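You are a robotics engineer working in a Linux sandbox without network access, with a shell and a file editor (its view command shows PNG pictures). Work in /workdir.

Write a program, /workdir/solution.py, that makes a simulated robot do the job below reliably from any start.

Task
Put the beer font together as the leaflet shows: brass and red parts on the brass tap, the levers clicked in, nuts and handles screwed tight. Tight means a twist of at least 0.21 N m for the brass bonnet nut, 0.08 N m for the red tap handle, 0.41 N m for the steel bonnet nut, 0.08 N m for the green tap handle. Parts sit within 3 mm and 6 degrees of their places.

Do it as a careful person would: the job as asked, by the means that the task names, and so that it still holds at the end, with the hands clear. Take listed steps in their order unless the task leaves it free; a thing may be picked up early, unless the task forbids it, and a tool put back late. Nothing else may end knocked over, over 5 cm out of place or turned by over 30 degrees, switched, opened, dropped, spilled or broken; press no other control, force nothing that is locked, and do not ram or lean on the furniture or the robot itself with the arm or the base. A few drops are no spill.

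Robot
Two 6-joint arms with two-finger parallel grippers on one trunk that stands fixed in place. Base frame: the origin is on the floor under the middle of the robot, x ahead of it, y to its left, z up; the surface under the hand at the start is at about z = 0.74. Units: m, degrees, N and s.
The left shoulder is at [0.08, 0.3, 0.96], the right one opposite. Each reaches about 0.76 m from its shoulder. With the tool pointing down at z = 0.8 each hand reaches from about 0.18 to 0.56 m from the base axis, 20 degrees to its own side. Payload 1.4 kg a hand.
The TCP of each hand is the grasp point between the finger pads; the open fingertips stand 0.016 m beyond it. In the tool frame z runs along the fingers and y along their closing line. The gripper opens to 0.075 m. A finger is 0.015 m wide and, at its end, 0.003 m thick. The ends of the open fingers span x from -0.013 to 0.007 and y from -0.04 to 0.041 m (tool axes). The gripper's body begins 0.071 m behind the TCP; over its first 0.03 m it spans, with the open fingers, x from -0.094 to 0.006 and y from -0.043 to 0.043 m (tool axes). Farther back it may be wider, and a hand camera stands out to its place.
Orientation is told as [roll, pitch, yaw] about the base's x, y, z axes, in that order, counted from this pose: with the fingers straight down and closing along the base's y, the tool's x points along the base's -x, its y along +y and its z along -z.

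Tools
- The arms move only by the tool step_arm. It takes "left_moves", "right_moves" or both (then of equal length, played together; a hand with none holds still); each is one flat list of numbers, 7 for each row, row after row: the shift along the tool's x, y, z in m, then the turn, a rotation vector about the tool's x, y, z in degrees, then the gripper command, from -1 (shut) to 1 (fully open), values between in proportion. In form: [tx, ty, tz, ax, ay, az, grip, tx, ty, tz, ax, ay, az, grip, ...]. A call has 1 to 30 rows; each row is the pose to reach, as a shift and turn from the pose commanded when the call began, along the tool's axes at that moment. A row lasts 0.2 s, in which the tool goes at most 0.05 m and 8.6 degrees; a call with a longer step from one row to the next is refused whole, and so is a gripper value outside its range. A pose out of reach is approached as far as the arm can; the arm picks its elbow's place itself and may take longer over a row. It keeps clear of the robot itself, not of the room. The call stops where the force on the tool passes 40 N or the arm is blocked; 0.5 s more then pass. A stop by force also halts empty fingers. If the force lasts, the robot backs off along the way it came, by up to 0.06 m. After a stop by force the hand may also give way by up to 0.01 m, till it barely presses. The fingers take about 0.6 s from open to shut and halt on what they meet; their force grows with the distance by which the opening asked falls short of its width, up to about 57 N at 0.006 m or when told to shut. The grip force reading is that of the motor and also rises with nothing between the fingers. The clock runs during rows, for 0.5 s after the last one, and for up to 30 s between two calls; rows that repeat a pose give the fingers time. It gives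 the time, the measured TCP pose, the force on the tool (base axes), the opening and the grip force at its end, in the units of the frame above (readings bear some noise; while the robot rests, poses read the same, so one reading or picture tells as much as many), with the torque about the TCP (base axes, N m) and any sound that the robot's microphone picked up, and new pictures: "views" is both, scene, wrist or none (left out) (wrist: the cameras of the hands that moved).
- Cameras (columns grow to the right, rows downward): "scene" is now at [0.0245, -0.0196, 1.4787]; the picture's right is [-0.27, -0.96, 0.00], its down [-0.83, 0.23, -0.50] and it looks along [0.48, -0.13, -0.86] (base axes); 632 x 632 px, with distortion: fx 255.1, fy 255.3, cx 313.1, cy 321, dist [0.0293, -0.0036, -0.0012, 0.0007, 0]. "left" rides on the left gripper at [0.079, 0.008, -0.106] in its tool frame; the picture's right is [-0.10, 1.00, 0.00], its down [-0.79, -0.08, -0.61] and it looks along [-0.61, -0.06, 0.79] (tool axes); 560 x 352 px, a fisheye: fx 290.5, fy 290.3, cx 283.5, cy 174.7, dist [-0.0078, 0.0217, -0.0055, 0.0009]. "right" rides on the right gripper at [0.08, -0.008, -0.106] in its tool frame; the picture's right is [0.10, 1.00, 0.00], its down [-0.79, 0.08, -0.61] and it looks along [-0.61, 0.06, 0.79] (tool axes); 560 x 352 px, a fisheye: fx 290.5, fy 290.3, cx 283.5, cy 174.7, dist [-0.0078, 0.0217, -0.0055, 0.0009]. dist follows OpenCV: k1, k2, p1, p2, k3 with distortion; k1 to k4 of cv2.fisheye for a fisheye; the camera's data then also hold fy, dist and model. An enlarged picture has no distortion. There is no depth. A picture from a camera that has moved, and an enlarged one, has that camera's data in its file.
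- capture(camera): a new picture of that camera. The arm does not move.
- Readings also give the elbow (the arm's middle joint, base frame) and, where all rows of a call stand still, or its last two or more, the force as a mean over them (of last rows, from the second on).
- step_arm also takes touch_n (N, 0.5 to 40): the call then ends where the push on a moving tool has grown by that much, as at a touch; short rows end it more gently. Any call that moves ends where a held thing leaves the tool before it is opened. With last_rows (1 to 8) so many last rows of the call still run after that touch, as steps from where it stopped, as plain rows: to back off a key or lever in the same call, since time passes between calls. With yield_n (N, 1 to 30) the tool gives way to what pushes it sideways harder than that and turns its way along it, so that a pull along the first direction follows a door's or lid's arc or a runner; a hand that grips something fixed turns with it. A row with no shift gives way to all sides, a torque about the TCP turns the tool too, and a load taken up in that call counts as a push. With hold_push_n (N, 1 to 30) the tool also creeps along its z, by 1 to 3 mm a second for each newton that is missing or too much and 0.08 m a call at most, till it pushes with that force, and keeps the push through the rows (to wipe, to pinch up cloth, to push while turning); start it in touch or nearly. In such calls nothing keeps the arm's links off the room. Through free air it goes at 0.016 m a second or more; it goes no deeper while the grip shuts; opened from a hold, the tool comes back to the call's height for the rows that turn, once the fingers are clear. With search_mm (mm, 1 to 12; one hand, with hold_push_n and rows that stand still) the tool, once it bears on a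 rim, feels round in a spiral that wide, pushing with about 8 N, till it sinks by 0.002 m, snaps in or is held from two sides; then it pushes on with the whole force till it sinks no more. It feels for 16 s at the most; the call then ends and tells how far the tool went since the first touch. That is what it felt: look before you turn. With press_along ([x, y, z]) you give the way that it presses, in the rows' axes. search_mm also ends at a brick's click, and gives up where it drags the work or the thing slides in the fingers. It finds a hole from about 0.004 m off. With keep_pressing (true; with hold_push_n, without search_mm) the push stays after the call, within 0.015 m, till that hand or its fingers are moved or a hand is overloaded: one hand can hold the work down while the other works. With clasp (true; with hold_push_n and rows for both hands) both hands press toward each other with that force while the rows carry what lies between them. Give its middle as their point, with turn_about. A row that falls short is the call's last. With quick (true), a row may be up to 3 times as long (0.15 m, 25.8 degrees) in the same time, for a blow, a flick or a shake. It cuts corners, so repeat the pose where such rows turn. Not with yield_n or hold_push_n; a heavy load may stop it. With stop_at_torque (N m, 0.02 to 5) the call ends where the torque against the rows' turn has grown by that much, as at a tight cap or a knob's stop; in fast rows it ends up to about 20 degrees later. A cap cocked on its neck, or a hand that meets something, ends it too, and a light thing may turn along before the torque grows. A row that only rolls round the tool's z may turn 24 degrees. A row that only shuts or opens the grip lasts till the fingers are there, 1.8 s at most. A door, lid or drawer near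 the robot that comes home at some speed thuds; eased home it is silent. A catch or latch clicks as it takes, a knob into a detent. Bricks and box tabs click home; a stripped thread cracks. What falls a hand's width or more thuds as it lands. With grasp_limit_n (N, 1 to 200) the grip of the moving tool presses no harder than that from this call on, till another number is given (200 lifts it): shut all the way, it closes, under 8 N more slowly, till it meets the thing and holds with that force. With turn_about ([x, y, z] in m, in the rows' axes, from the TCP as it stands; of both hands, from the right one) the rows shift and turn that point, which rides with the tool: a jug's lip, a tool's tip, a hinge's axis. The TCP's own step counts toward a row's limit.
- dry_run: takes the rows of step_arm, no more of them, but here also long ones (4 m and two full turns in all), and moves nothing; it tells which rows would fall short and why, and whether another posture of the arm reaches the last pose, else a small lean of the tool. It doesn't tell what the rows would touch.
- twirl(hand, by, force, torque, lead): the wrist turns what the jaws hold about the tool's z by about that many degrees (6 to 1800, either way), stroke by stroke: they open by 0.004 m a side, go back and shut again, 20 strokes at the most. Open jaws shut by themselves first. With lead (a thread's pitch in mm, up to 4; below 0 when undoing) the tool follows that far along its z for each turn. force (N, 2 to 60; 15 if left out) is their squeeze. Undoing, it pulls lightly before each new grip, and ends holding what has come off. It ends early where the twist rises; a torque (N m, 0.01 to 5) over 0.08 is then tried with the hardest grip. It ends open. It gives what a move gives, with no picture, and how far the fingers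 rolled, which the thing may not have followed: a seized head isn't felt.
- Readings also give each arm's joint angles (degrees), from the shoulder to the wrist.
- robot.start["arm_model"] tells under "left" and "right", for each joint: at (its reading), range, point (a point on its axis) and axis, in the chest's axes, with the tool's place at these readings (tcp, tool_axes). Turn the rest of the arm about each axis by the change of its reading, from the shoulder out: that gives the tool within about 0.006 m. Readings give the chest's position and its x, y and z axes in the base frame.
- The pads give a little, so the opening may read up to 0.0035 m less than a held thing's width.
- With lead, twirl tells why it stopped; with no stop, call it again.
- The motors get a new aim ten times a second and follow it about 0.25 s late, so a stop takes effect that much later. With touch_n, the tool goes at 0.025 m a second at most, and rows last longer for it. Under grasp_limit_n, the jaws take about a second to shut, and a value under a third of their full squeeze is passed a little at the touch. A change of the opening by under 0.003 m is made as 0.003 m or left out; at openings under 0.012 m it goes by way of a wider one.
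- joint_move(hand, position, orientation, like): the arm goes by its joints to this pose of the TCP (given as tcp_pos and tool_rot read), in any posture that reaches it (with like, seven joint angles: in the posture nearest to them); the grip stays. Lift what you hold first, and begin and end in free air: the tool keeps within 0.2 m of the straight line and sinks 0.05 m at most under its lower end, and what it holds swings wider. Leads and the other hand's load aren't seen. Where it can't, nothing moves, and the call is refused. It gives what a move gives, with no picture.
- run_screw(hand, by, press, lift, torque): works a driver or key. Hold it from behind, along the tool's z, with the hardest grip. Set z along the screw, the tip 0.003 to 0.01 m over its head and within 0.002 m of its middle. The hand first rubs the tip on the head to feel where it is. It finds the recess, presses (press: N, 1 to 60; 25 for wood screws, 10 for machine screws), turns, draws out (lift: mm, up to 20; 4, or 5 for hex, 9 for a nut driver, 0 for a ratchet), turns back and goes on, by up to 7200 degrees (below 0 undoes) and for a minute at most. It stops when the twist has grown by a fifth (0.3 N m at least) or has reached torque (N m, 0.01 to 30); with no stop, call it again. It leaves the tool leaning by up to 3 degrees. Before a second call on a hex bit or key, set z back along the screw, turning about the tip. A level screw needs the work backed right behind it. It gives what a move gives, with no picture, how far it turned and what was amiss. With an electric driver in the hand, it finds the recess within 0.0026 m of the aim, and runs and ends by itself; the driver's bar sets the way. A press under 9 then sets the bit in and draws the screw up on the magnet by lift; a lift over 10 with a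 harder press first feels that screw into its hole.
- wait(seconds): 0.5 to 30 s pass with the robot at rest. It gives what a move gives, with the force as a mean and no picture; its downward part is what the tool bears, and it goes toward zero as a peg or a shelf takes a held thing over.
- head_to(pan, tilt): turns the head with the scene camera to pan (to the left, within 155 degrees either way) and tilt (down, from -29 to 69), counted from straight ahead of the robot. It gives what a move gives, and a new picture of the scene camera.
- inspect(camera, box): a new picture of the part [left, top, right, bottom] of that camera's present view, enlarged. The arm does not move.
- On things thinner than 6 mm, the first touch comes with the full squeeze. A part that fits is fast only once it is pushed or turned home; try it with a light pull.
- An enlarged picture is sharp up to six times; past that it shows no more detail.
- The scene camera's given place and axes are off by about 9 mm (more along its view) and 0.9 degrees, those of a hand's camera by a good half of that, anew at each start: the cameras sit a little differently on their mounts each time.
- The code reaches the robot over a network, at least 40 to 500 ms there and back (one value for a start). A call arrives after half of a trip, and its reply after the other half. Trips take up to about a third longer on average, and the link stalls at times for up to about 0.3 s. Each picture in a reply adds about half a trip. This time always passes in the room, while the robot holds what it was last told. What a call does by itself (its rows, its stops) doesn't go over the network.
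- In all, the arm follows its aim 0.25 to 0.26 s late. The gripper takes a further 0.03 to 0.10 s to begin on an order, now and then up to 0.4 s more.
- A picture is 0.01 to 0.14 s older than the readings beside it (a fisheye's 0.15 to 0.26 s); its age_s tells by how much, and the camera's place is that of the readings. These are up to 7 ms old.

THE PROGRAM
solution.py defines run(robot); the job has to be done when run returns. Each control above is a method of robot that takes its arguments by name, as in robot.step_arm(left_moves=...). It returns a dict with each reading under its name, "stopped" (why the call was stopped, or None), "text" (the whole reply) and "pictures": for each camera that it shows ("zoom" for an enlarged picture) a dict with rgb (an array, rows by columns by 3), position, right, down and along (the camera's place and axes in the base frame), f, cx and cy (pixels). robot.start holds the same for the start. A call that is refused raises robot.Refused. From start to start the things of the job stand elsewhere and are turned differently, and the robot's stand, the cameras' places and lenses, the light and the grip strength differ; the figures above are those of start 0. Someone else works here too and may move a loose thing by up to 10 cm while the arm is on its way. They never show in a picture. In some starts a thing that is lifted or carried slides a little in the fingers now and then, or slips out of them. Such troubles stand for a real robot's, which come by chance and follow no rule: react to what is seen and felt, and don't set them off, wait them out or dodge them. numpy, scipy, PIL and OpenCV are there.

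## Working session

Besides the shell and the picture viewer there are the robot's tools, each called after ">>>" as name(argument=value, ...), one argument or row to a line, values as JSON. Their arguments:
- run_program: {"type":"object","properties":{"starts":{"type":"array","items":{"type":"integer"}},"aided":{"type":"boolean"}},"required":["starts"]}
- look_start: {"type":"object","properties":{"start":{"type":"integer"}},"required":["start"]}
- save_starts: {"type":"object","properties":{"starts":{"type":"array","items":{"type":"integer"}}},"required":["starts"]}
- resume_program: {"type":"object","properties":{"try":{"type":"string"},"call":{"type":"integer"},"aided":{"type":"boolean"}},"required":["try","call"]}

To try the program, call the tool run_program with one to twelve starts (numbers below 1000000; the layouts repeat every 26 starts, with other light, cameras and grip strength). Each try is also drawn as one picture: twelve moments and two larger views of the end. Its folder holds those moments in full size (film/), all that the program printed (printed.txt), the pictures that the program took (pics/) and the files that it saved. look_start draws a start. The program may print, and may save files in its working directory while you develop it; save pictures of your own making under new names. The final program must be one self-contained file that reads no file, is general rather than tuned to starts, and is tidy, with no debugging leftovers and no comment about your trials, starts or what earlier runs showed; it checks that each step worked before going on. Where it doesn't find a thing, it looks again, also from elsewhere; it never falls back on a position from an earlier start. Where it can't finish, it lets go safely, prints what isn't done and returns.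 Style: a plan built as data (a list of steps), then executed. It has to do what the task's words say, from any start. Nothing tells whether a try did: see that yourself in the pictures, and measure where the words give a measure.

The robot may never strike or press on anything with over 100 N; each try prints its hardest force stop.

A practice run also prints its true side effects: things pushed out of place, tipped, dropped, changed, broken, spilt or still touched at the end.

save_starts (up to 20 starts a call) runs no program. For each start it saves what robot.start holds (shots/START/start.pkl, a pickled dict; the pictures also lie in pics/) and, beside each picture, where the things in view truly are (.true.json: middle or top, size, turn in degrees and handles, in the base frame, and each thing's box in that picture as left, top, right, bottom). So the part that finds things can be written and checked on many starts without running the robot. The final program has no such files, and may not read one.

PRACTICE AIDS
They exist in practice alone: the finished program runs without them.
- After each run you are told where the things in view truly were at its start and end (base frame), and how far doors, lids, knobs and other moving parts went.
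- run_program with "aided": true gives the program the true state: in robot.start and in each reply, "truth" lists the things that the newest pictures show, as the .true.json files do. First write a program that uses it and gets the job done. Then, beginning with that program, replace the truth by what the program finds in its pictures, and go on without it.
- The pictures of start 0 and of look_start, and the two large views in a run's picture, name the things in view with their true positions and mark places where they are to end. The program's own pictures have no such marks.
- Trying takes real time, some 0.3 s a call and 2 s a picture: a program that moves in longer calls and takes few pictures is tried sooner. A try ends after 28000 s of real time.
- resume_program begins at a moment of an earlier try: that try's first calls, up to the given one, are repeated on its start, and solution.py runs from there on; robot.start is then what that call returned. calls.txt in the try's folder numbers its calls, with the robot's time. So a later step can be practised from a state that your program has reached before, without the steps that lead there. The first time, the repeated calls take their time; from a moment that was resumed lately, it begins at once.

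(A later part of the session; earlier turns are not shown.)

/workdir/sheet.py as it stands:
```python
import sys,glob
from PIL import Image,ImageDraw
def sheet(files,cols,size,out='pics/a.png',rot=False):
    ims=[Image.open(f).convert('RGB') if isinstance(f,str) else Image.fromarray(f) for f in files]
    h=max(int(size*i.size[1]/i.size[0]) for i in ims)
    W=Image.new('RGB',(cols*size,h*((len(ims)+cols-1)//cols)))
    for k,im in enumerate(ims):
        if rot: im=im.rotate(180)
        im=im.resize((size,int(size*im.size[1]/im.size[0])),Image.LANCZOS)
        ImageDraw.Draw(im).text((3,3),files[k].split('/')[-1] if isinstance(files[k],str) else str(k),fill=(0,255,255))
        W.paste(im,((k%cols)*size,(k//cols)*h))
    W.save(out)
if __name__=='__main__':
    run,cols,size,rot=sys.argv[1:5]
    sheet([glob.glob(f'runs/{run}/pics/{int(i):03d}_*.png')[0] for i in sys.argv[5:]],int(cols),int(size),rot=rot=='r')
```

View /workdir/pics/a.png

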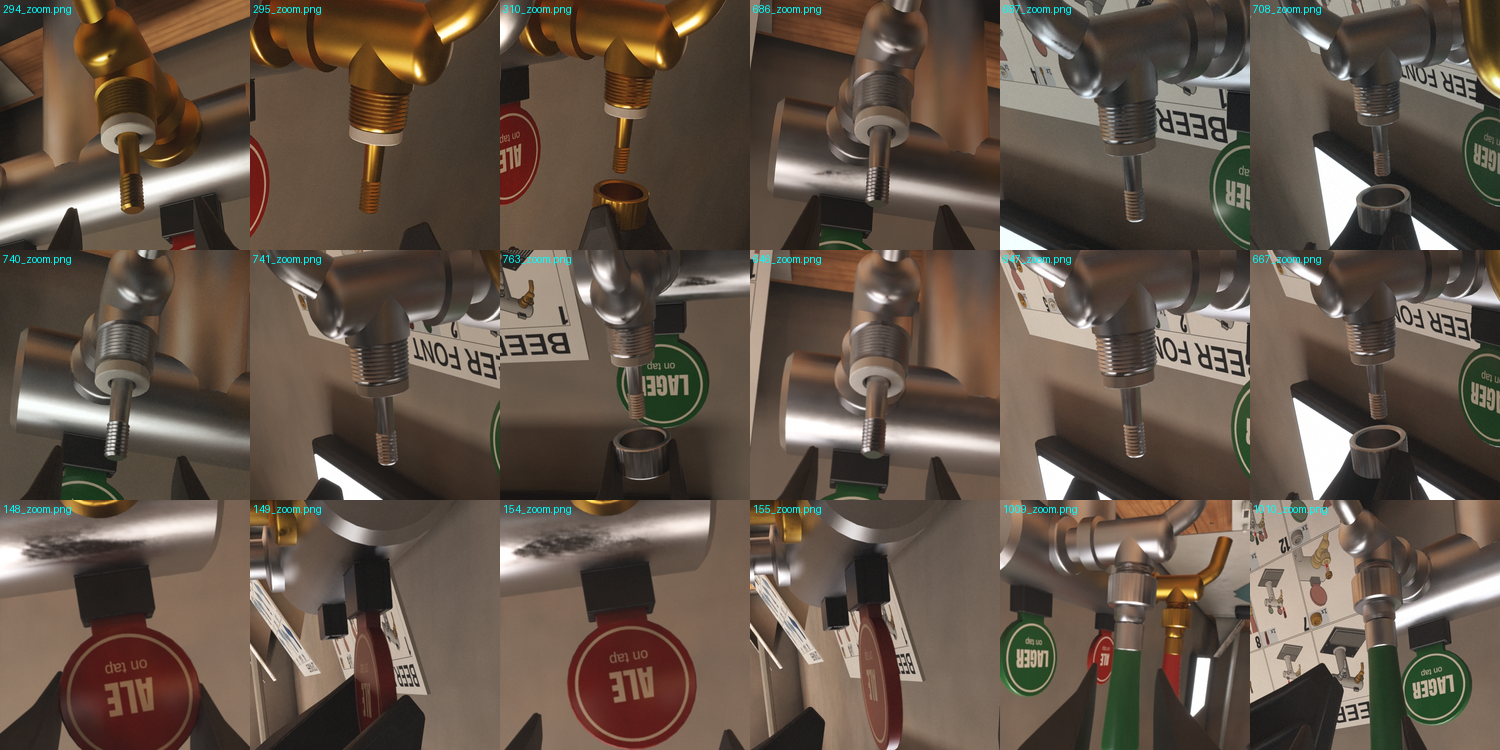

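>>> run_program(
  starts=[144,145,146,147,148,149],
)

```text
start 144: the program ran to its end; ended at 1633 s after 839 calls; force stops 0; side effects: none; picture: runs/067_start144/film.png
truly, at the start (base frame, m): white bearing ring middle [0.388, 0.129, 0.767], turned 83.0 degrees; brass collar middle [0.342, -0.092, 0.745], turned -74.0 degrees; red beer badge middle [0.491, 0.222, 0.797], turned -92.0 degrees; white bearing ring middle [0.365, -0.276, 0.767], turned 89.0 degrees; steel collar middle [0.371, -0.031, 0.745], turned -102.0 degrees; green beer badge middle [0.463, -0.321, 0.797], turned -87.0 degrees; brass tap lever middle [0.57, 0.295, 0.746], turned 10.0 degrees; brass bonnet nut middle [0.321, 0.049, 0.749], turned 6.0 degrees; red tap handle middle [0.421, 0.353, 0.752], turned -136.0 degrees; steel tap lever middle [0.538, -0.383, 0.746], turned 168.0 degrees; steel bonnet nut middle [0.381, 0.007, 0.749], turned 60.0 degrees; green tap handle middle [0.375, -0.079, 0.752], turned -150.0 degrees; steel parts holder middle [0.365, -0.281, 0.757], turned -91.0 degrees; green badge holder middle [0.462, -0.291, 0.755], turned -87.0 degrees; red badge holder middle [0.492, 0.252, 0.755], turned -92.0 degrees; brass parts holder middle [0.388, 0.124, 0.757], turned -97.0 degrees
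truly, at the end (base frame, m): white bearing ring middle [0.528, 0.023, 0.978], turned 172.0 degrees; brass collar middle [0.528, 0.022, 0.991], turned -74.0 degrees; red beer badge middle [0.612, 0.022, 1.017], turned -90.0 degrees; steel collar middle [0.528, -0.102, 0.991], turned -145.0 degrees; green beer badge middle [0.612, -0.102, 1.017], turned -90.0 degrees; brass tap lever middle [0.528, 0.022, 0.985], turned 119.0 degrees; brass bonnet nut middle [0.528, 0.022, 0.977], turned -88.0 degrees; red tap handle middle [0.528, 0.022, 1.044], turned 93.0 degrees; steel bonnet nut middle [0.528, -0.102, 0.977], turned -30.0 degrees; green tap handle middle [0.528, -0.102, 1.044], turned 160.0 degrees; brush strip middle [0.344, -0.662, 0.826], turned -90.0 degrees; folded teal t-shirt middle [0.257, 0.651, 0.79], turned -90.0 degrees; folded teal t-shirt middle [0.256, 0.646, 0.77], turned -89.0 degrees; brush strip middle [0.344, -0.714, 0.826], turned -90.0 degrees; folded teal t-shirt middle [0.261, 0.652, 0.75], turned -91.0 degrees; brush strip middle [0.344, -0.766, 0.826], turned -90.0 degrees
The brass nut stood a twist of 0.46 N m.
The red handle stood a twist of 0.41 N m.
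The steel nut stood a twist of 0.72 N m.
The green handle stood a twist of 0.33 N m.
The beer font is put together.

start 145: the program ran to its end; ended at 1698 s after 868 calls; force stops 0; side effects: none; picture: runs/067_start145/film.png
truly, at the start (base frame, m): white bearing ring middle [0.356, 0.177, 0.767], turned 88.0 degrees; brass collar middle [0.369, 0.309, 0.745], turned -102.0 degrees; red beer badge middle [0.483, 0.126, 0.797], turned -98.0 degrees; white bearing ring middle [0.376, -0.309, 0.767], turned 88.0 degrees; steel collar middle [0.452, -0.287, 0.745], turned -97.0 degrees; green beer badge middle [0.47, -0.427, 0.797], turned -94.0 degrees; brass tap lever middle [0.473, 0.061, 0.746], turned 104.0 degrees; brass bonnet nut middle [0.601, 0.099, 0.749], turned -134.0 degrees; red tap handle middle [0.579, 0.174, 0.752], turned -54.0 degrees; steel tap lever middle [0.472, -0.512, 0.746], turned 176.0 degrees; steel bonnet nut middle [0.378, -0.065, 0.749], turned -102.0 degrees; green tap handle middle [0.52, -0.32, 0.752], turned 35.0 degrees; steel parts holder middle [0.376, -0.314, 0.757], turned -92.0 degrees; green badge holder middle [0.472, -0.398, 0.755], turned -94.0 degrees; brass parts holder middle [0.355, 0.172, 0.757], turned -92.0 degrees; red badge holder middle [0.487, 0.156, 0.755], turned -98.0 degrees
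truly, at the end (base frame, m): white bearing ring middle [0.528, -0.028, 0.978], turned 107.0 degrees; brass collar middle [0.528, -0.028, 0.991], turned -62.0 degrees; red beer badge middle [0.612, -0.028, 1.017], turned -90.0 degrees; white bearing ring middle [0.528, -0.152, 0.978], turned 177.0 degrees; steel collar middle [0.528, -0.152, 0.991], turned -56.0 degrees; green beer badge middle [0.612, -0.152, 1.017], turned -91.0 degrees; brass bonnet nut middle [0.528, -0.028, 0.977], turned -124.0 degrees; red tap handle middle [0.528, -0.028, 1.044], turned 155.0 degrees; steel tap lever middle [0.528, -0.152, 0.985], turned -114.0 degrees; steel bonnet nut middle [0.528, -0.152, 0.977], turned -71.0 degrees; green tap handle middle [0.528, -0.152, 1.044], turned -141.0 degrees; folded teal t-shirt middle [0.257, 0.601, 0.79], turned -90.0 degrees; folded teal t-shirt middle [0.256, 0.596, 0.77], turned -89.0 degrees; folded teal t-shirt middle [0.261, 0.602, 0.75], turned -91.0 degrees; brush strip middle [0.344, -0.712, 0.826], turned -90.0 degrees; brush strip middle [0.344, -0.764, 0.826], turned -90.0 degrees
The brass nut stood a twist of 0.45 N m.
The red handle stood a twist of 0.35 N m.
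The steel nut stood a twist of 0.79 N m.
The green handle stood a twist of 0.48 N m.
The beer font is put together.

start 146: the program ran to its end; ended at 2352 s after 971 calls; force stops 0; side effects: none; picture: runs/067_start146/film.png
truly, at the start (base frame, m): white bearing ring middle [0.39, 0.185, 0.767], turned 90.0 degrees; brass collar middle [0.577, 0.128, 0.745], turned 144.0 degrees; red beer badge middle [0.488, 0.196, 0.797], turned -107.0 degrees; white bearing ring middle [0.453, -0.342, 0.767], turned 90.0 degrees; steel collar middle [0.337, -0.402, 0.745], turned 8.0 degrees; green beer badge middle [0.547, -0.468, 0.797], turned -106.0 degrees; brass tap lever middle [0.329, 0.231, 0.746], turned -132.0 degrees; brass bonnet nut middle [0.383, -0.003, 0.749], turned -142.0 degrees; red tap handle middle [0.5, 0.317, 0.761], turned 121.0 degrees; steel tap lever middle [0.52, -0.517, 0.754], turned -116.0 degrees; steel bonnet nut middle [0.551, -0.259, 0.749], turned -122.0 degrees; green tap handle middle [0.376, -0.317, 0.752], turned -138.0 degrees; steel parts holder middle [0.453, -0.347, 0.757], turned -90.0 degrees; brass parts holder middle [0.39, 0.18, 0.757], turned -90.0 degrees; red badge holder middle [0.497, 0.225, 0.755], turned -107.0 degrees; green badge holder middle [0.555, -0.439, 0.755], turned -106.0 degrees
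truly, at the end (base frame, m): white bearing ring middle [0.528, -0.028, 0.978], turned 108.0 degrees; brass collar middle [0.528, -0.028, 0.991], turned -167.0 degrees; red beer badge middle [0.612, -0.028, 1.017], turned -90.0 degrees; white bearing ring middle [0.528, -0.152, 0.978], turned -171.0 degrees; steel collar middle [0.528, -0.152, 0.991], turned 97.0 degrees; green beer badge middle [0.612, -0.152, 1.017], turned -91.0 degrees; brass tap lever middle [0.528, -0.028, 0.985], turned 96.0 degrees; brass bonnet nut middle [0.528, -0.028, 0.977], turned -110.0 degrees; red tap handle middle [0.528, -0.028, 1.044], turned 167.0 degrees; steel tap lever middle [0.528, -0.152, 0.985], turned -114.0 degrees; steel bonnet nut middle [0.528, -0.152, 0.977], turned -128.0 degrees; green tap handle middle [0.528, -0.152, 1.044], turned 95.0 degrees; folded teal t-shirt middle [0.257, 0.601, 0.79], turned -90.0 degrees; folded teal t-shirt middle [0.256, 0.596, 0.77], turned -89.0 degrees; folded teal t-shirt middle [0.261, 0.602, 0.75], turned -91.0 degrees; brush strip middle [0.344, -0.712, 0.826], turned -90.0 degrees
The brass nut stood a twist of 0.53 N m.
The red handle stood a twist of 0.41 N m.
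fit the steel lever: it is not where it was seen
The steel nut stood a twist of 0.70 N m.
The green handle stood a twist of 0.28 N m.
The beer font is put together.

start 147: the program ran to its end; ended at 1957 s after 967 calls; force stops 0; side effects: none; picture: runs/067_start147/film.png
truly, at the start (base frame, m): white bearing ring middle [0.39, 0.285, 0.767], turned 90.0 degrees; brass collar middle [0.342, 0.316, 0.745], turned -54.0 degrees; red beer badge middle [0.473, 0.303, 0.797], turned -84.0 degrees; white bearing ring middle [0.384, -0.301, 0.767], turned 106.0 degrees; steel collar middle [0.406, -0.234, 0.75], turned 101.0 degrees; green beer badge middle [0.556, -0.374, 0.797], turned -86.0 degrees; brass tap lever middle [0.578, 0.272, 0.746], turned 23.0 degrees; brass bonnet nut middle [0.657, 0.165, 0.749], turned -82.0 degrees; red tap handle middle [0.395, 0.42, 0.752], turned -44.0 degrees; steel tap lever middle [0.438, -0.376, 0.746], turned -83.0 degrees; steel bonnet nut middle [0.375, -0.043, 0.749], turned 91.0 degrees; green tap handle middle [0.539, -0.167, 0.752], turned -28.0 degrees; steel parts holder middle [0.385, -0.306, 0.757], turned -74.0 degrees; brass parts holder middle [0.39, 0.28, 0.757], turned -90.0 degrees; red badge holder middle [0.47, 0.333, 0.755], turned -84.0 degrees; green badge holder middle [0.554, -0.344, 0.755], turned -86.0 degrees
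truly, at the end (base frame, m): white bearing ring middle [0.528, 0.072, 0.978], turned 147.0 degrees; brass collar middle [0.528, 0.072, 0.991], turned -74.0 degrees; red beer badge middle [0.612, 0.072, 1.017], turned -90.0 degrees; steel collar middle [0.528, -0.052, 0.991], turned 92.0 degrees; green beer badge middle [0.612, -0.052, 1.017], turned -90.0 degrees; brass tap lever middle [0.528, 0.072, 0.985], turned 168.0 degrees; brass bonnet nut middle [0.528, 0.072, 0.977], turned -53.0 degrees; red tap handle middle [0.528, 0.072, 1.044], turned 119.0 degrees; steel bonnet nut middle [0.528, -0.052, 0.977], turned 127.0 degrees; green tap handle middle [0.528, -0.052, 1.044], turned 130.0 degrees; brush strip middle [0.344, -0.612, 0.826], turned -90.0 degrees; brush strip middle [0.344, -0.664, 0.826], turned -90.0 degrees; folded teal t-shirt middle [0.257, 0.701, 0.79], turned -90.0 degrees; brush strip middle [0.344, -0.716, 0.826], turned -90.0 degrees; folded teal t-shirt middle [0.256, 0.696, 0.77], turned -89.0 degrees; folded teal t-shirt middle [0.261, 0.702, 0.75], turned -91.0 degrees
The brass nut stood a twist of 0.43 N m.
The red handle stood a twist of 0.31 N m.
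The steel nut stood a twist of 0.76 N m.
The green handle stood a twist of 0.32 N m.
The beer font is put together.

start 148: the program ran to its end; ended at 1821 s after 929 calls; force stops 0; side effects: none; picture: runs/067_start148/film.png
truly, at the start (base frame, m): white bearing ring middle [0.392, 0.146, 0.767], turned 78.0 degrees; brass collar middle [0.564, 0.187, 0.745], turned 174.0 degrees; red beer badge middle [0.474, 0.162, 0.797], turned -90.0 degrees; white bearing ring middle [0.407, -0.348, 0.767], turned 95.0 degrees; steel collar middle [0.475, -0.538, 0.745], turned -24.0 degrees; green beer badge middle [0.56, -0.346, 0.797], turned -93.0 degrees; brass tap lever middle [0.557, 0.109, 0.746], turned 49.0 degrees; brass bonnet nut middle [0.654, 0.057, 0.749], turned 63.0 degrees; red tap handle middle [0.338, 0.319, 0.752], turned -33.0 degrees; steel tap lever middle [0.448, -0.289, 0.746], turned -39.0 degrees; steel bonnet nut middle [0.332, -0.371, 0.749], turned -98.0 degrees; green tap handle middle [0.434, -0.227, 0.752], turned 92.0 degrees; steel parts holder middle [0.407, -0.352, 0.757], turned -85.0 degrees; red badge holder middle [0.474, 0.192, 0.755], turned -90.0 degrees; brass parts holder middle [0.391, 0.141, 0.757], turned -102.0 degrees; green badge holder middle [0.561, -0.316, 0.755], turned -93.0 degrees
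truly, at the end (base frame, m): white bearing ring middle [0.528, -0.028, 0.978], turned 105.0 degrees; brass collar middle [0.528, -0.028, 0.991], turned -128.0 degrees; red beer badge middle [0.612, -0.028, 1.017], turned -90.0 degrees; white bearing ring middle [0.528, -0.152, 0.978], turned -178.0 degrees; steel collar middle [0.528, -0.152, 0.991], turned 85.0 degrees; green beer badge middle [0.612, -0.152, 1.017], turned -91.0 degrees; brass bonnet nut middle [0.528, -0.028, 0.977], turned 72.0 degrees; red tap handle middle [0.528, -0.028, 1.044], turned 94.0 degrees; steel tap lever middle [0.528, -0.152, 0.985], turned 105.0 degrees; steel bonnet nut middle [0.528, -0.152, 0.977], turned -33.0 degrees; green tap handle middle [0.528, -0.152, 1.044], turned -152.0 degrees; folded teal t-shirt middle [0.257, 0.601, 0.79], turned -90.0 degrees; folded teal t-shirt middle [0.256, 0.596, 0.77], turned -89.0 degrees; folded teal t-shirt middle [0.261, 0.602, 0.75], turned -91.0 degrees; brush strip middle [0.344, -0.712, 0.826], turned -90.0 degrees; brush strip middle [0.344, -0.764, 0.826], turned -90.0 degrees
The brass nut stood a twist of 0.47 N m.
The red handle stood a twist of 0.33 N m.
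The steel nut stood a twist of 0.69 N m.
The green handle stood a twist of 0.28 N m.
The beer font is put together.

start 149: the program ran to its end; ended at 1952 s after 958 calls; force stops 0; side effects: none; picture: runs/067_start149/film.png
truly, at the start (base frame, m): white bearing ring middle [0.366, 0.21, 0.767], turned 80.0 degrees; brass collar middle [0.55, 0.224, 0.745], turned 111.0 degrees; red beer badge middle [0.459, 0.192, 0.797], turned -91.0 degrees; white bearing ring middle [0.382, -0.38, 0.767], turned 81.0 degrees; steel collar middle [0.57, -0.337, 0.745], turned -134.0 degrees; green beer badge middle [0.527, -0.487, 0.797], turned -67.0 degrees; brass tap lever middle [0.64, 0.053, 0.749], turned 60.0 degrees; brass bonnet nut middle [0.655, 0.095, 0.749], turned -41.0 degrees; red tap handle middle [0.357, 0.003, 0.752], turned 18.0 degrees; steel tap lever middle [0.404, -0.199, 0.746], turned -180.0 degrees; steel bonnet nut middle [0.343, -0.256, 0.749], turned -22.0 degrees; green tap handle middle [0.332, -0.215, 0.751], turned 92.0 degrees; steel parts holder middle [0.382, -0.385, 0.757], turned -99.0 degrees; red badge holder middle [0.46, 0.222, 0.755], turned -91.0 degrees; brass parts holder middle [0.365, 0.205, 0.757], turned -100.0 degrees; green badge holder middle [0.515, -0.459, 0.755], turned -67.0 degrees
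truly, at the end (base frame, m): white bearing ring middle [0.528, -0.028, 0.978], turned 99.0 degrees; brass collar middle [0.528, -0.028, 0.991], turned 168.0 degrees; red beer badge middle [0.612, -0.028, 1.017], turned -90.0 degrees; white bearing ring middle [0.528, -0.152, 0.978], turned 176.0 degrees; steel collar middle [0.528, -0.152, 0.991], turned -114.0 degrees; green beer badge middle [0.612, -0.152, 1.017], turned -90.0 degrees; brass bonnet nut middle [0.528, -0.028, 0.977], turned -76.0 degrees; red tap handle middle [0.528, -0.028, 1.044], turned -149.0 degrees; steel tap lever middle [0.528, -0.152, 0.985], turned -106.0 degrees; steel bonnet nut middle [0.528, -0.152, 0.977], turned -116.0 degrees; green tap handle middle [0.528, -0.152, 1.044], turned -143.0 degrees; folded teal t-shirt middle [0.257, 0.601, 0.79], turned -90.0 degrees; folded teal t-shirt middle [0.256, 0.596, 0.77], turned -89.0 degrees; folded teal t-shirt middle [0.261, 0.602, 0.75], turned -91.0 degrees; brush strip middle [0.344, -0.712, 0.826], turned -90.0 degrees; brush strip middle [0.344, -0.764, 0.826], turned -90.0 degrees
fit the brass nut: the arm did not get there: stopped in row 6 (left hand): the held thing left the tool; the commanded pose is now the measured one
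The brass nut stood a twist of 0.49 N m.
The red handle stood a twist of 0.31 N m.
The steel nut stood a twist of 0.59 N m.
The green handle stood a twist of 0.40 N m.
The beer font is put together.
```

>>> run_program(
  starts=[150,151,152,153,154,155],
)

```text
start 150: the program ran to its end; ended at 1691 s after 902 calls; force stops 0; side effects: none; picture: runs/068_start150/film.png
truly, at the start (base frame, m): white bearing ring middle [0.439, 0.339, 0.767], turned 120.0 degrees; brass collar middle [0.412, 0.011, 0.745], turned -159.0 degrees; red beer badge middle [0.573, 0.238, 0.797], turned -127.0 degrees; white bearing ring middle [0.367, -0.25, 0.767], turned 94.0 degrees; steel collar middle [0.395, -0.126, 0.745], turned -37.0 degrees; green beer badge middle [0.497, -0.317, 0.797], turned -78.0 degrees; brass tap lever middle [0.385, 0.085, 0.746], turned -149.0 degrees; brass bonnet nut middle [0.58, 0.387, 0.749], turned -114.0 degrees; red tap handle middle [0.473, 0.234, 0.752], turned 110.0 degrees; steel tap lever middle [0.433, -0.293, 0.746], turned -177.0 degrees; steel bonnet nut middle [0.343, -0.028, 0.749], turned -98.0 degrees; green tap handle middle [0.528, -0.132, 0.756], turned 172.0 degrees; steel parts holder middle [0.367, -0.255, 0.757], turned -86.0 degrees; brass parts holder middle [0.441, 0.334, 0.757], turned -60.0 degrees; green badge holder middle [0.491, -0.288, 0.755], turned -78.0 degrees; red badge holder middle [0.591, 0.262, 0.755], turned -127.0 degrees
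truly, at the end (base frame, m): white bearing ring middle [0.528, 0.072, 0.978], turned 179.0 degrees; brass collar middle [0.528, 0.072, 0.991], turned 170.0 degrees; red beer badge middle [0.612, 0.072, 1.017], turned -90.0 degrees; white bearing ring middle [0.528, -0.052, 0.978], turned -158.0 degrees; steel collar middle [0.528, -0.052, 0.991], turned 53.0 degrees; green beer badge middle [0.612, -0.052, 1.017], turned -90.0 degrees; brass tap lever middle [0.528, 0.072, 0.985], turned 167.0 degrees; brass bonnet nut middle [0.528, 0.072, 0.977], turned 148.0 degrees; red tap handle middle [0.528, 0.072, 1.044], turned 67.0 degrees; steel tap lever middle [0.528, -0.052, 0.985], turned -23.0 degrees; steel bonnet nut middle [0.528, -0.052, 0.977], turned -57.0 degrees; green tap handle middle [0.528, -0.052, 1.044], turned -173.0 degrees; brush strip middle [0.344, -0.612, 0.826], turned -90.0 degrees; brush strip middle [0.344, -0.664, 0.826], turned -90.0 degrees; folded teal t-shirt middle [0.257, 0.701, 0.79], turned -90.0 degrees; brush strip middle [0.344, -0.716, 0.826], turned -90.0 degrees
The brass nut stood a twist of 0.46 N m.
The red handle stood a twist of 0.39 N m.
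The steel nut stood a twist of 0.86 N m.
The green handle stood a twist of 0.29 N m.
The beer font is put together.

start 151: the program ran to its end; ended at 1919 s after 971 calls; force stops 0; side effects: none; picture: runs/068_start151/film.png
truly, at the start (base frame, m): white bearing ring middle [0.352, 0.29, 0.767], turned 115.0 degrees; brass collar middle [0.534, 0.222, 0.745], turned 119.0 degrees; red beer badge middle [0.459, 0.146, 0.797], turned -84.0 degrees; white bearing ring middle [0.332, -0.34, 0.767], turned 91.0 degrees; steel collar middle [0.342, -0.205, 0.745], turned -10.0 degrees; green beer badge middle [0.466, -0.366, 0.797], turned -69.0 degrees; brass tap lever middle [0.504, 0.308, 0.746], turned 81.0 degrees; brass bonnet nut middle [0.362, 0.149, 0.749], turned 98.0 degrees; red tap handle middle [0.324, -0.001, 0.752], turned -113.0 degrees; steel tap lever middle [0.378, -0.414, 0.746], turned 20.0 degrees; steel bonnet nut middle [0.499, -0.208, 0.749], turned 57.0 degrees; green tap handle middle [0.536, -0.311, 0.752], turned 153.0 degrees; brass parts holder middle [0.354, 0.285, 0.757], turned -65.0 degrees; green badge holder middle [0.455, -0.338, 0.755], turned -69.0 degrees; steel parts holder middle [0.332, -0.345, 0.757], turned -89.0 degrees; red badge holder middle [0.456, 0.176, 0.755], turned -84.0 degrees
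truly, at the end (base frame, m): brass collar middle [0.478, 0.022, 0.991], turned 147.0 degrees; red beer badge middle [0.562, 0.022, 1.017], turned -90.0 degrees; white bearing ring middle [0.478, -0.102, 0.978], turned -152.0 degrees; steel collar middle [0.478, -0.102, 0.991], turned 70.0 degrees; green beer badge middle [0.562, -0.102, 1.017], turned -91.0 degrees; brass tap lever middle [0.478, 0.022, 0.985], turned 92.0 degrees; brass bonnet nut middle [0.478, 0.022, 0.977], turned -175.0 degrees; red tap handle middle [0.478, 0.022, 1.044], turned 166.0 degrees; steel tap lever middle [0.478, -0.102, 0.985], turned -126.0 degrees; steel bonnet nut middle [0.478, -0.102, 0.977], turned 23.0 degrees; green tap handle middle [0.478, -0.102, 1.044], turned -112.0 degrees; brush strip middle [0.294, -0.662, 0.826], turned -90.0 degrees; folded teal t-shirt middle [0.207, 0.651, 0.79], turned -90.0 degrees; brush strip middle [0.294, -0.714, 0.826], turned -90.0 degrees; folded teal t-shirt middle [0.206, 0.646, 0.77], turned -89.0 degrees; folded teal t-shirt middle [0.211, 0.652, 0.75], turned -91.0 degrees
fit the brass lever: the arm did not get there: stopped in row 8 (left hand): the held thing left the tool; the commanded pose is now the measured one
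The brass nut stood a twist of 0.43 N m.
The red handle stood a twist of 0.41 N m.
The steel nut stood a twist of 0.85 N m.
The green handle stood a twist of 0.37 N m.
The beer font is put together.

start 152: the program ran to its end; ended at 2213 s after 1008 calls; force stops 0; side effects: none; picture: runs/068_start152/film.png
truly, at the start (base frame, m): white bearing ring middle [0.39, 0.235, 0.767], turned 90.0 degrees; brass collar middle [0.341, 0.277, 0.745], turned 106.0 degrees; red beer badge middle [0.466, 0.183, 0.797], turned -84.0 degrees; white bearing ring middle [0.36, -0.319, 0.767], turned 100.0 degrees; steel collar middle [0.351, -0.126, 0.745], turned -40.0 degrees; green beer badge middle [0.476, -0.425, 0.797], turned -93.0 degrees; brass tap lever middle [0.53, 0.177, 0.746], turned 168.0 degrees; brass bonnet nut middle [0.553, 0.345, 0.749], turned -66.0 degrees; red tap handle middle [0.477, 0.114, 0.771], turned 99.0 degrees; steel tap lever middle [0.414, -0.175, 0.746], turned -154.0 degrees; steel bonnet nut middle [0.356, 0.035, 0.749], turned -137.0 degrees; green tap handle middle [0.409, -0.312, 0.752], turned 5.0 degrees; steel parts holder middle [0.361, -0.324, 0.757], turned -80.0 degrees; brass parts holder middle [0.39, 0.23, 0.757], turned -90.0 degrees; red badge holder middle [0.462, 0.213, 0.755], turned -84.0 degrees; green badge holder middle [0.478, -0.395, 0.755], turned -93.0 degrees
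truly, at the end (base frame, m): white bearing ring middle [0.528, 0.022, 0.978], turned 158.0 degrees; brass collar middle [0.528, 0.022, 0.991], turned 96.0 degrees; red beer badge middle [0.612, 0.022, 1.017], turned -90.0 degrees; white bearing ring middle [0.528, -0.102, 0.978], turned -162.0 degrees; steel collar middle [0.528, -0.102, 0.991], turned 21.0 degrees; green beer badge middle [0.612, -0.102, 1.017], turned -90.0 degrees; brass bonnet nut middle [0.528, 0.022, 0.977], turned -43.0 degrees; red tap handle middle [0.528, 0.022, 1.044], turned -164.0 degrees; steel tap lever middle [0.528, -0.102, 0.985], turned -44.0 degrees; steel bonnet nut middle [0.528, -0.102, 0.977], turned -124.0 degrees; green tap handle middle [0.528, -0.102, 1.044], turned -21.0 degrees; brush strip middle [0.344, -0.662, 0.826], turned -90.0 degrees; folded teal t-shirt middle [0.257, 0.651, 0.79], turned -90.0 degrees; folded teal t-shirt middle [0.256, 0.646, 0.77], turned -89.0 degrees; brush strip middle [0.344, -0.714, 0.826], turned -90.0 degrees; folded teal t-shirt middle [0.261, 0.652, 0.75], turned -91.0 degrees
fit the brass nut: the arm did not get there: stopped in row 6 (left hand): the held thing left the tool; the commanded pose is now the measured one
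fit the brass nut: the arm did not get there: stopped in row 6 (left hand): the held thing left the tool; the commanded pose is now the measured one
The brass nut stood a twist of 0.48 N m.
The red handle stood a twist of 0.34 N m.
The steel nut stood a twist of 0.78 N m.
The green handle stood a twist of 0.50 N m.
The beer font is put together.

start 153: the program ran to its end; ended at 2029 s after 994 calls; force stops 0; side effects: none; picture: runs/068_start153/film.png
truly, at the start (base frame, m): white bearing ring middle [0.471, 0.221, 0.767], turned 98.0 degrees; brass collar middle [0.323, -0.151, 0.745], turned 150.0 degrees; red beer badge middle [0.617, 0.2, 0.797], turned -106.0 degrees; white bearing ring middle [0.398, -0.358, 0.767], turned 68.0 degrees; steel collar middle [0.4, -0.206, 0.745], turned -148.0 degrees; green beer badge middle [0.512, -0.399, 0.797], turned -86.0 degrees; brass tap lever middle [0.321, 0.126, 0.746], turned -179.0 degrees; brass bonnet nut middle [0.363, 0.271, 0.749], turned 133.0 degrees; red tap handle middle [0.351, 0.008, 0.752], turned -135.0 degrees; steel tap lever middle [0.53, -0.277, 0.746], turned -131.0 degrees; steel bonnet nut middle [0.36, -0.147, 0.749], turned -168.0 degrees; green tap handle middle [0.525, -0.232, 0.752], turned 29.0 degrees; steel parts holder middle [0.396, -0.363, 0.757], turned -112.0 degrees; brass parts holder middle [0.472, 0.216, 0.757], turned -82.0 degrees; green badge holder middle [0.51, -0.369, 0.755], turned -86.0 degrees; leaflet middle [0.661, -0.376, 0.888], turned -90.0 degrees
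truly, at the end (base frame, m): white bearing ring middle [0.528, 0.022, 0.978], turned 164.0 degrees; brass collar middle [0.528, 0.022, 0.991], turned 130.0 degrees; red beer badge middle [0.612, 0.022, 1.017], turned -90.0 degrees; steel collar middle [0.528, -0.102, 0.991], turned -79.0 degrees; green beer badge middle [0.612, -0.102, 1.017], turned -90.0 degrees; brass tap lever middle [0.528, 0.022, 0.985], turned 105.0 degrees; brass bonnet nut middle [0.528, 0.022, 0.977], turned 174.0 degrees; red tap handle middle [0.528, 0.022, 1.044], turned 153.0 degrees; steel bonnet nut middle [0.528, -0.102, 0.977], turned -142.0 degrees; green tap handle middle [0.528, -0.102, 1.044], turned 162.0 degrees; folded teal t-shirt middle [0.257, 0.651, 0.79], turned -90.0 degrees; brush strip middle [0.344, -0.662, 0.826], turned -90.0 degrees; folded teal t-shirt middle [0.256, 0.646, 0.77], turned -89.0 degrees; brush strip middle [0.344, -0.714, 0.826], turned -90.0 degrees; folded teal t-shirt middle [0.261, 0.652, 0.75], turned -91.0 degrees; grey pot ring middle [0.175, -0.75, 0.757], turned 90.0 degrees
The brass nut stood a twist of 0.53 N m.
The red handle stood a twist of 0.46 N m.
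The steel nut stood a twist of 0.71 N m.
The green handle stood a twist of 0.28 N m.
The beer font is put together.

start 154: the program ran to its end; ended at 1706 s after 870 calls; force stops 0; side effects: none; picture: runs/068_start154/film.png
truly, at the start (base frame, m): white bearing ring middle [0.425, 0.184, 0.767], turned 78.0 degrees; brass collar middle [0.44, -0.071, 0.745], turned 89.0 degrees; red beer badge middle [0.52, 0.212, 0.797], turned -101.0 degrees; white bearing ring middle [0.481, -0.324, 0.767], turned 102.0 degrees; steel collar middle [0.395, -0.387, 0.745], turned 162.0 degrees; green beer badge middle [0.592, -0.425, 0.797], turned -74.0 degrees; brass tap lever middle [0.449, 0.323, 0.746], turned -170.0 degrees; brass bonnet nut middle [0.553, 0.128, 0.749], turned -107.0 degrees; red tap handle middle [0.531, 0.079, 0.752], turned 124.0 degrees; steel tap lever middle [0.593, -0.513, 0.746], turned 128.0 degrees; steel bonnet nut middle [0.419, -0.129, 0.749], turned -168.0 degrees; green tap handle middle [0.387, -0.26, 0.752], turned -173.0 degrees; steel parts holder middle [0.483, -0.329, 0.757], turned -78.0 degrees; brass parts holder middle [0.424, 0.179, 0.757], turned -102.0 degrees; red badge holder middle [0.525, 0.242, 0.755], turned -101.0 degrees; green badge holder middle [0.584, -0.396, 0.755], turned -74.0 degrees
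truly, at the end (base frame, m): white bearing ring middle [0.578, -0.028, 0.978], turned 105.0 degrees; brass collar middle [0.578, -0.028, 0.991], turned 150.0 degrees; red beer badge middle [0.662, -0.028, 1.017], turned -90.0 degrees; steel collar middle [0.578, -0.152, 0.991], turned -118.0 degrees; green beer badge middle [0.662, -0.152, 1.017], turned -91.0 degrees; brass tap lever middle [0.578, -0.028, 0.985], turned 133.0 degrees; brass bonnet nut middle [0.578, -0.028, 0.977], turned -88.0 degrees; red tap handle middle [0.578, -0.028, 1.044], turned 18.0 degrees; steel bonnet nut middle [0.578, -0.152, 0.977], turned -138.0 degrees; green tap handle middle [0.578, -0.152, 1.044], turned 127.0 degrees; folded teal t-shirt middle [0.307, 0.601, 0.79], turned -90.0 degrees; folded teal t-shirt middle [0.306, 0.596, 0.77], turned -89.0 degrees; folded teal t-shirt middle [0.311, 0.602, 0.75], turned -91.0 degrees; brush strip middle [0.394, -0.712, 0.826], turned -90.0 degrees; brush strip middle [0.394, -0.764, 0.826], turned -90.0 degrees; grey pot ring middle [0.225, -0.8, 0.757], turned 90.0 degrees
The brass nut stood a twist of 0.46 N m.
The red handle stood a twist of 0.35 N m.
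The steel nut stood a twist of 0.76 N m.
The green handle stood a twist of 0.42 N m.
The beer font is put together.

start 155: the program ran to its end; ended at 2032 s after 981 calls; force stops 0; side effects: none; picture: runs/068_start155/film.png
truly, at the start (base frame, m): white bearing ring middle [0.411, 0.238, 0.767], turned 99.0 degrees; brass collar middle [0.597, 0.145, 0.748], turned 127.0 degrees; red beer badge middle [0.601, 0.22, 0.797], turned -118.0 degrees; white bearing ring middle [0.463, -0.305, 0.767], turned 99.0 degrees; steel collar middle [0.37, -0.047, 0.745], turned 10.0 degrees; green beer badge middle [0.547, -0.255, 0.797], turned -101.0 degrees; brass tap lever middle [0.365, 0.064, 0.746], turned -161.0 degrees; brass bonnet nut middle [0.453, 0.033, 0.749], turned 79.0 degrees; red tap handle middle [0.411, 0.116, 0.761], turned -87.0 degrees; steel tap lever middle [0.434, -0.166, 0.746], turned -59.0 degrees; steel bonnet nut middle [0.396, -0.026, 0.749], turned 73.0 degrees; green tap handle middle [0.382, -0.113, 0.752], turned 127.0 degrees; steel parts holder middle [0.464, -0.31, 0.757], turned -81.0 degrees; brass parts holder middle [0.412, 0.234, 0.757], turned -81.0 degrees; green badge holder middle [0.553, -0.225, 0.755], turned -101.0 degrees; red badge holder middle [0.616, 0.247, 0.755], turned -118.0 degrees
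truly, at the end (base frame, m): white bearing ring middle [0.579, 0.072, 0.978], turned 167.0 degrees; brass collar middle [0.578, 0.072, 0.991], turned 174.0 degrees; red beer badge middle [0.662, 0.072, 1.017], turned -88.0 degrees; steel collar middle [0.578, -0.052, 0.991], turned 68.0 degrees; green beer badge middle [0.662, -0.052, 1.017], turned -91.0 degrees; brass tap lever middle [0.578, 0.072, 0.985], turned -163.0 degrees; brass bonnet nut middle [0.578, 0.072, 0.977], turned 53.0 degrees; red tap handle middle [0.578, 0.072, 1.044], turned 172.0 degrees; steel tap lever middle [0.578, -0.052, 0.985], turned -171.0 degrees; steel bonnet nut middle [0.578, -0.052, 0.977], turned 44.0 degrees; green tap handle middle [0.578, -0.052, 1.044], turned 149.0 degrees; brush strip middle [0.394, -0.612, 0.826], turned -90.0 degrees; brush strip middle [0.394, -0.664, 0.826], turned -90.0 degrees; folded teal t-shirt middle [0.307, 0.701, 0.79], turned -90.0 degrees; folded teal t-shirt middle [0.306, 0.696, 0.77], turned -89.0 degrees; brush strip middle [0.394, -0.716, 0.826], turned -90.0 degrees
The brass nut stood a twist of 0.44 N m.
The red handle stood a twist of 0.52 N m.
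The steel nut stood a twist of 0.74 N m.
The green handle stood a twist of 0.34 N m.
The beer font is put together.
```

```bash
cd /workdir; for s in 144 147; do echo $s; ls runs/067_start$s/pics | grep png | sort -n | tr '\n' ' ' | sed 's/_zoom.png//g; s/[0-9]*_\(left\|right\|scene\).png //g' | tr ' ' '\n' | awk '$1>540' | tr '\n' ' '; echo; done
```

```text
144
548 549 555 567 568 571 572 575 576 585 586 591 602 603 606 607 610 611 614 615 620 621 628 639 640 643 644 648 649 652 653 656 657 661 662 671 674 738 739 746 757 758 761 762 765 766 769 770 775 776 782 791 792 795 796 799 800 803 804 808 809 813 814 824 827 896 897 
147
542 543 547 548 556 559 628 629 634 639 651 652 655 656 659 660 663 664 672 673 679 690 691 694 695 698 699 702 703 707 708 714 717 727 728 731 732 735 736 739 740 743 744 747 748 752 753 761 764 822 823 829 836 841 852 853 856 857 860 861 865 866 869 870 874 875 879 880 885 908 918 919 922 923 926 927 930 931 934 935 938 939 943 944 952 956 1024 1025 
```

```bash
cd /workdir && for s in 151 153 154 155 152; do echo $s; ls runs/068_start$s/pics | grep png | sort -n | tr '\n' ' ' | sed 's/_zoom.png//g; s/[0-9]*_\(left\|right\|scene\).png //g' | tr ' ' '\n' | awk -v s=$s '(s==151||s==152)?($1>200&&$1<480):($1>560&&$1<800)' | tr '\n' ' '; echo; done; sed -n 1990,2062p solution.py
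```

```text
151
201 205 206 212 223 224 225 226 227 228 229 230 231 232 238 249 250 253 254 257 258 262 263 266 267 270 271 280 281 286 297 298 301 302 305 306 309 310 315 316 321 332 333 336 337 340 341 344 345 349 351 358 361 428 429 435 446 447 450 451 454 455 458 459 462 463 467 468 475 
153
613 614 619 642 645 657 658 661 662 665 666 675 676 681 693 694 697 698 701 702 705 706 710 711 717 727 728 732 733 736 737 740 741 745 746 756 759 
154
575 576 581 603 606 616 617 620 621 624 625 632 633 642 651 652 655 656 659 660 663 664 668 669 675 686 687 690 691 694 695 698 699 703 704 711 715 773 774 780 790 791 794 795 798 799 
155
561 564 565 568 569 572 573 576 577 581 582 586 587 597 600 667 668 673 689 701 702 705 706 709 710 713 714 717 718 726 727 733 742 743 746 747 750 751 754 755 758 759 763 764 770 780 781 784 785 788 789 792 793 796 797 
152
201 207 231 241 242 245 246 249 250 254 255 263 264 270 281 282 285 286 289 290 293 294 297 298 302 303 307 308 313 324 325 326 327 328 329 330 331 332 333 339 340 348 353 363 364 365 366 367 368 369 370 371 372 378 379 386 392 401 402 406 407 410 411 414 415 418 419 423 424 433 436 
        """Pick a part up, unless it turns out to lie otherwise than its grip was chosen for."""
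        if part.frame is None:
            self.look_again(part)
        if part.upset and part.squat:
            self.look_closely(part)
        way = Planner(self.hands, self.scene, part, self.attempt).way()
        if not way.merit:
            part.refute()
            raise Trouble('no hand can take it')
        hand, grip = way.hand, way.grip
        part.tried += ((hand, grip),)
        rise = HOVER * upward(way.source @ grip.tool)
        hand.open(grip.opening)
        self.make_room(hand, shifted(way.source @ grip.tool, [0 * rise, rise]))
        self.travel(hand, shifted(way.source @ grip.tool, rise))
        for _ in range(3):
            hand.come_down(shifted(way.source @ grip.tool, rise))
            frame = self.spot_on_bench(hand, part, way.source)
            if np.linalg.norm(rotation_vector(frame[:3, :3] @ way.source[:3, :3].T)) > (10 if part.squat else 25) * DEG:
                self.scene.settle(part, frame, hand.camera(hand.tool)[:3, 3])
                return
            change, way.source = np.linalg.norm(apply(frame - way.source, grip.tool[:3, 3])), frame
            if change < 4 * MM:
                break
        goal = way.source @ grip.tool
        hand.come_down(shifted(goal, 0.6 * rise), hand.lead)
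        hand.move(goal, 8 * MM)
        if np.linalg.norm((hand.tool - goal)[:3, 3]) > 2 * MM and hand.reading('contact_force')[2] < 8:
            hand.move(goal)
        self.grasp(part, way, way.source)
        hand.move(shifted(hand.tool, UP * 40 * MM), 8 * MM)
        self.check_hold()

    def grasp(self, part, way, frame):
        """Close the fingers on a part that is in a pose."""
        hand, grip, part.touched = way.hand, way.grip, True
        hand.squeeze(FITTINGS[part.kind].squeeze)
        if abs(hand.gap - grip.width) > 5 * MM:
            part.refute()
            raise Trouble('the fingers did not close on it')
        held = shifted(inverse(grip.tool), (inverse(hand.tool) @ frame @ grip.tool)[:3, 3] * [1, 0, 1])
        part.frame, part.tried, self.hold = None, (), Hold(part, way, held, np.zeros(3))

    def check_hold(self):
        hold = self.hold
        if abs(hold.way.hand.gap - hold.way.grip.width) > 5 * MM:
            self.hold, hold.part.upset = None, True
            raise Trouble('it slipped from the fingers')

    def lay_down(self, frame):
        """Set the held part down on the bench in a pose, and let it come to rest between the fingers."""
        hold = self.hold
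        hand, part = hold.way.hand, hold.part
        hold.error = np.zeros(3)
        goal = hold.tool_for(frame, 0.5 * MM)
        above = shifted(goal, UP * HOVER)
        self.make_room(hand, np.array([goal, above]))
        self.travel(hand, above)
        hand.come_down(above)
        self.check_hold()
        hand.move(goal, 6 * MM)
        part.frame, part.way, self.hold = frame, None, None
        hand.open(hold.way.grip.width + 4 * MM)
        self.link.pause()
        hand.open(hold.way.grip.opening)
        hand.move(shifted(hand.tool, HOVER * upward(hand.tool)), 10 * MM)

    # ------------------------------------------------------------------ at the tap

    def post_spotter(self, hand, part, frame):
        """Bring the idle hand's camera to bear on a part at the tap. Returns that hand, or the head if it can't."""
        spotter = self.other(hand)
        tool = spotter_pose(spotter, hand, self.scene, part, frame, self.attempt)
```

```bash
cd /workdir && python3 - <<'E'
from sheet import sheet
import glob
f=lambda r,i: glob.glob(f'runs/*_start{r}/pics/{i:03d}_*.png')[0]
sheet([f(144,620),f(147,707),f(151,315),f(153,710),f(154,668),f(155,763),
       f(152,313),f(152,339),f(152,348),f(152,353),f(152,378),f(152,392)],6,250)
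E
sed -n 292,345p runs/068_start152/calls.txt | cut -c1-170 | awk '{printf "%s | ", $0} END {print ""}'
```

```text
292 555.8 s inspect | 293 556.3 s inspect | 294 587.8 s step_arm | 295 593.0 s step_arm | 296 598.1 s step_arm | 297 599.4 s wait | 298 599.7 s inspect | 299 600.5 s inspect | 300 608.2 s step_arm | 301 613.4 s step_arm | 302 614.8 s step_arm | 303 619.0 s step_arm | 304 620.2 s wait | 305 621.5 s wait | 306 621.8 s inspect | 307 629.7 s step_arm | 308 633.5 s step_arm | 309 635.7 s step_arm | 310 636.9 s wait | 311 637.2 s inspect | 312 645.1 s step_arm | 313 646.5 s step_arm | 314 648.3 s step_arm | 315 650.3 s step_arm | 316 652.6 s step_arm | 317 653.5 s joint_move | 318 655.0 s step_arm | 319 659.4 s step_arm | 320 659.6 s inspect | 321 660.0 s inspect | 322 660.5 s inspect | 323 660.8 s inspect | 324 661.2 s inspect | 325 661.6 s inspect | 326 662.1 s inspect | 327 662.5 s inspect | 328 662.9 s inspect | 329 663.3 s inspect | 330 694.8 s step_arm | 331 700.0 s step_arm | 332 705.1 s step_arm | 333 706.3 s wait | 334 706.6 s inspect | 335 707.3 s inspect | 336 715.3 s step_arm | 337 720.2 s step_arm | 338 721.6 s step_arm | 339 726.2 s step_arm | 340 727.5 s wait | 341 728.9 s wait | 342 729.1 s inspect | 343 737.2 s step_arm | 344 739.8 s step_arm | 345 742.0 s step_arm | 
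```

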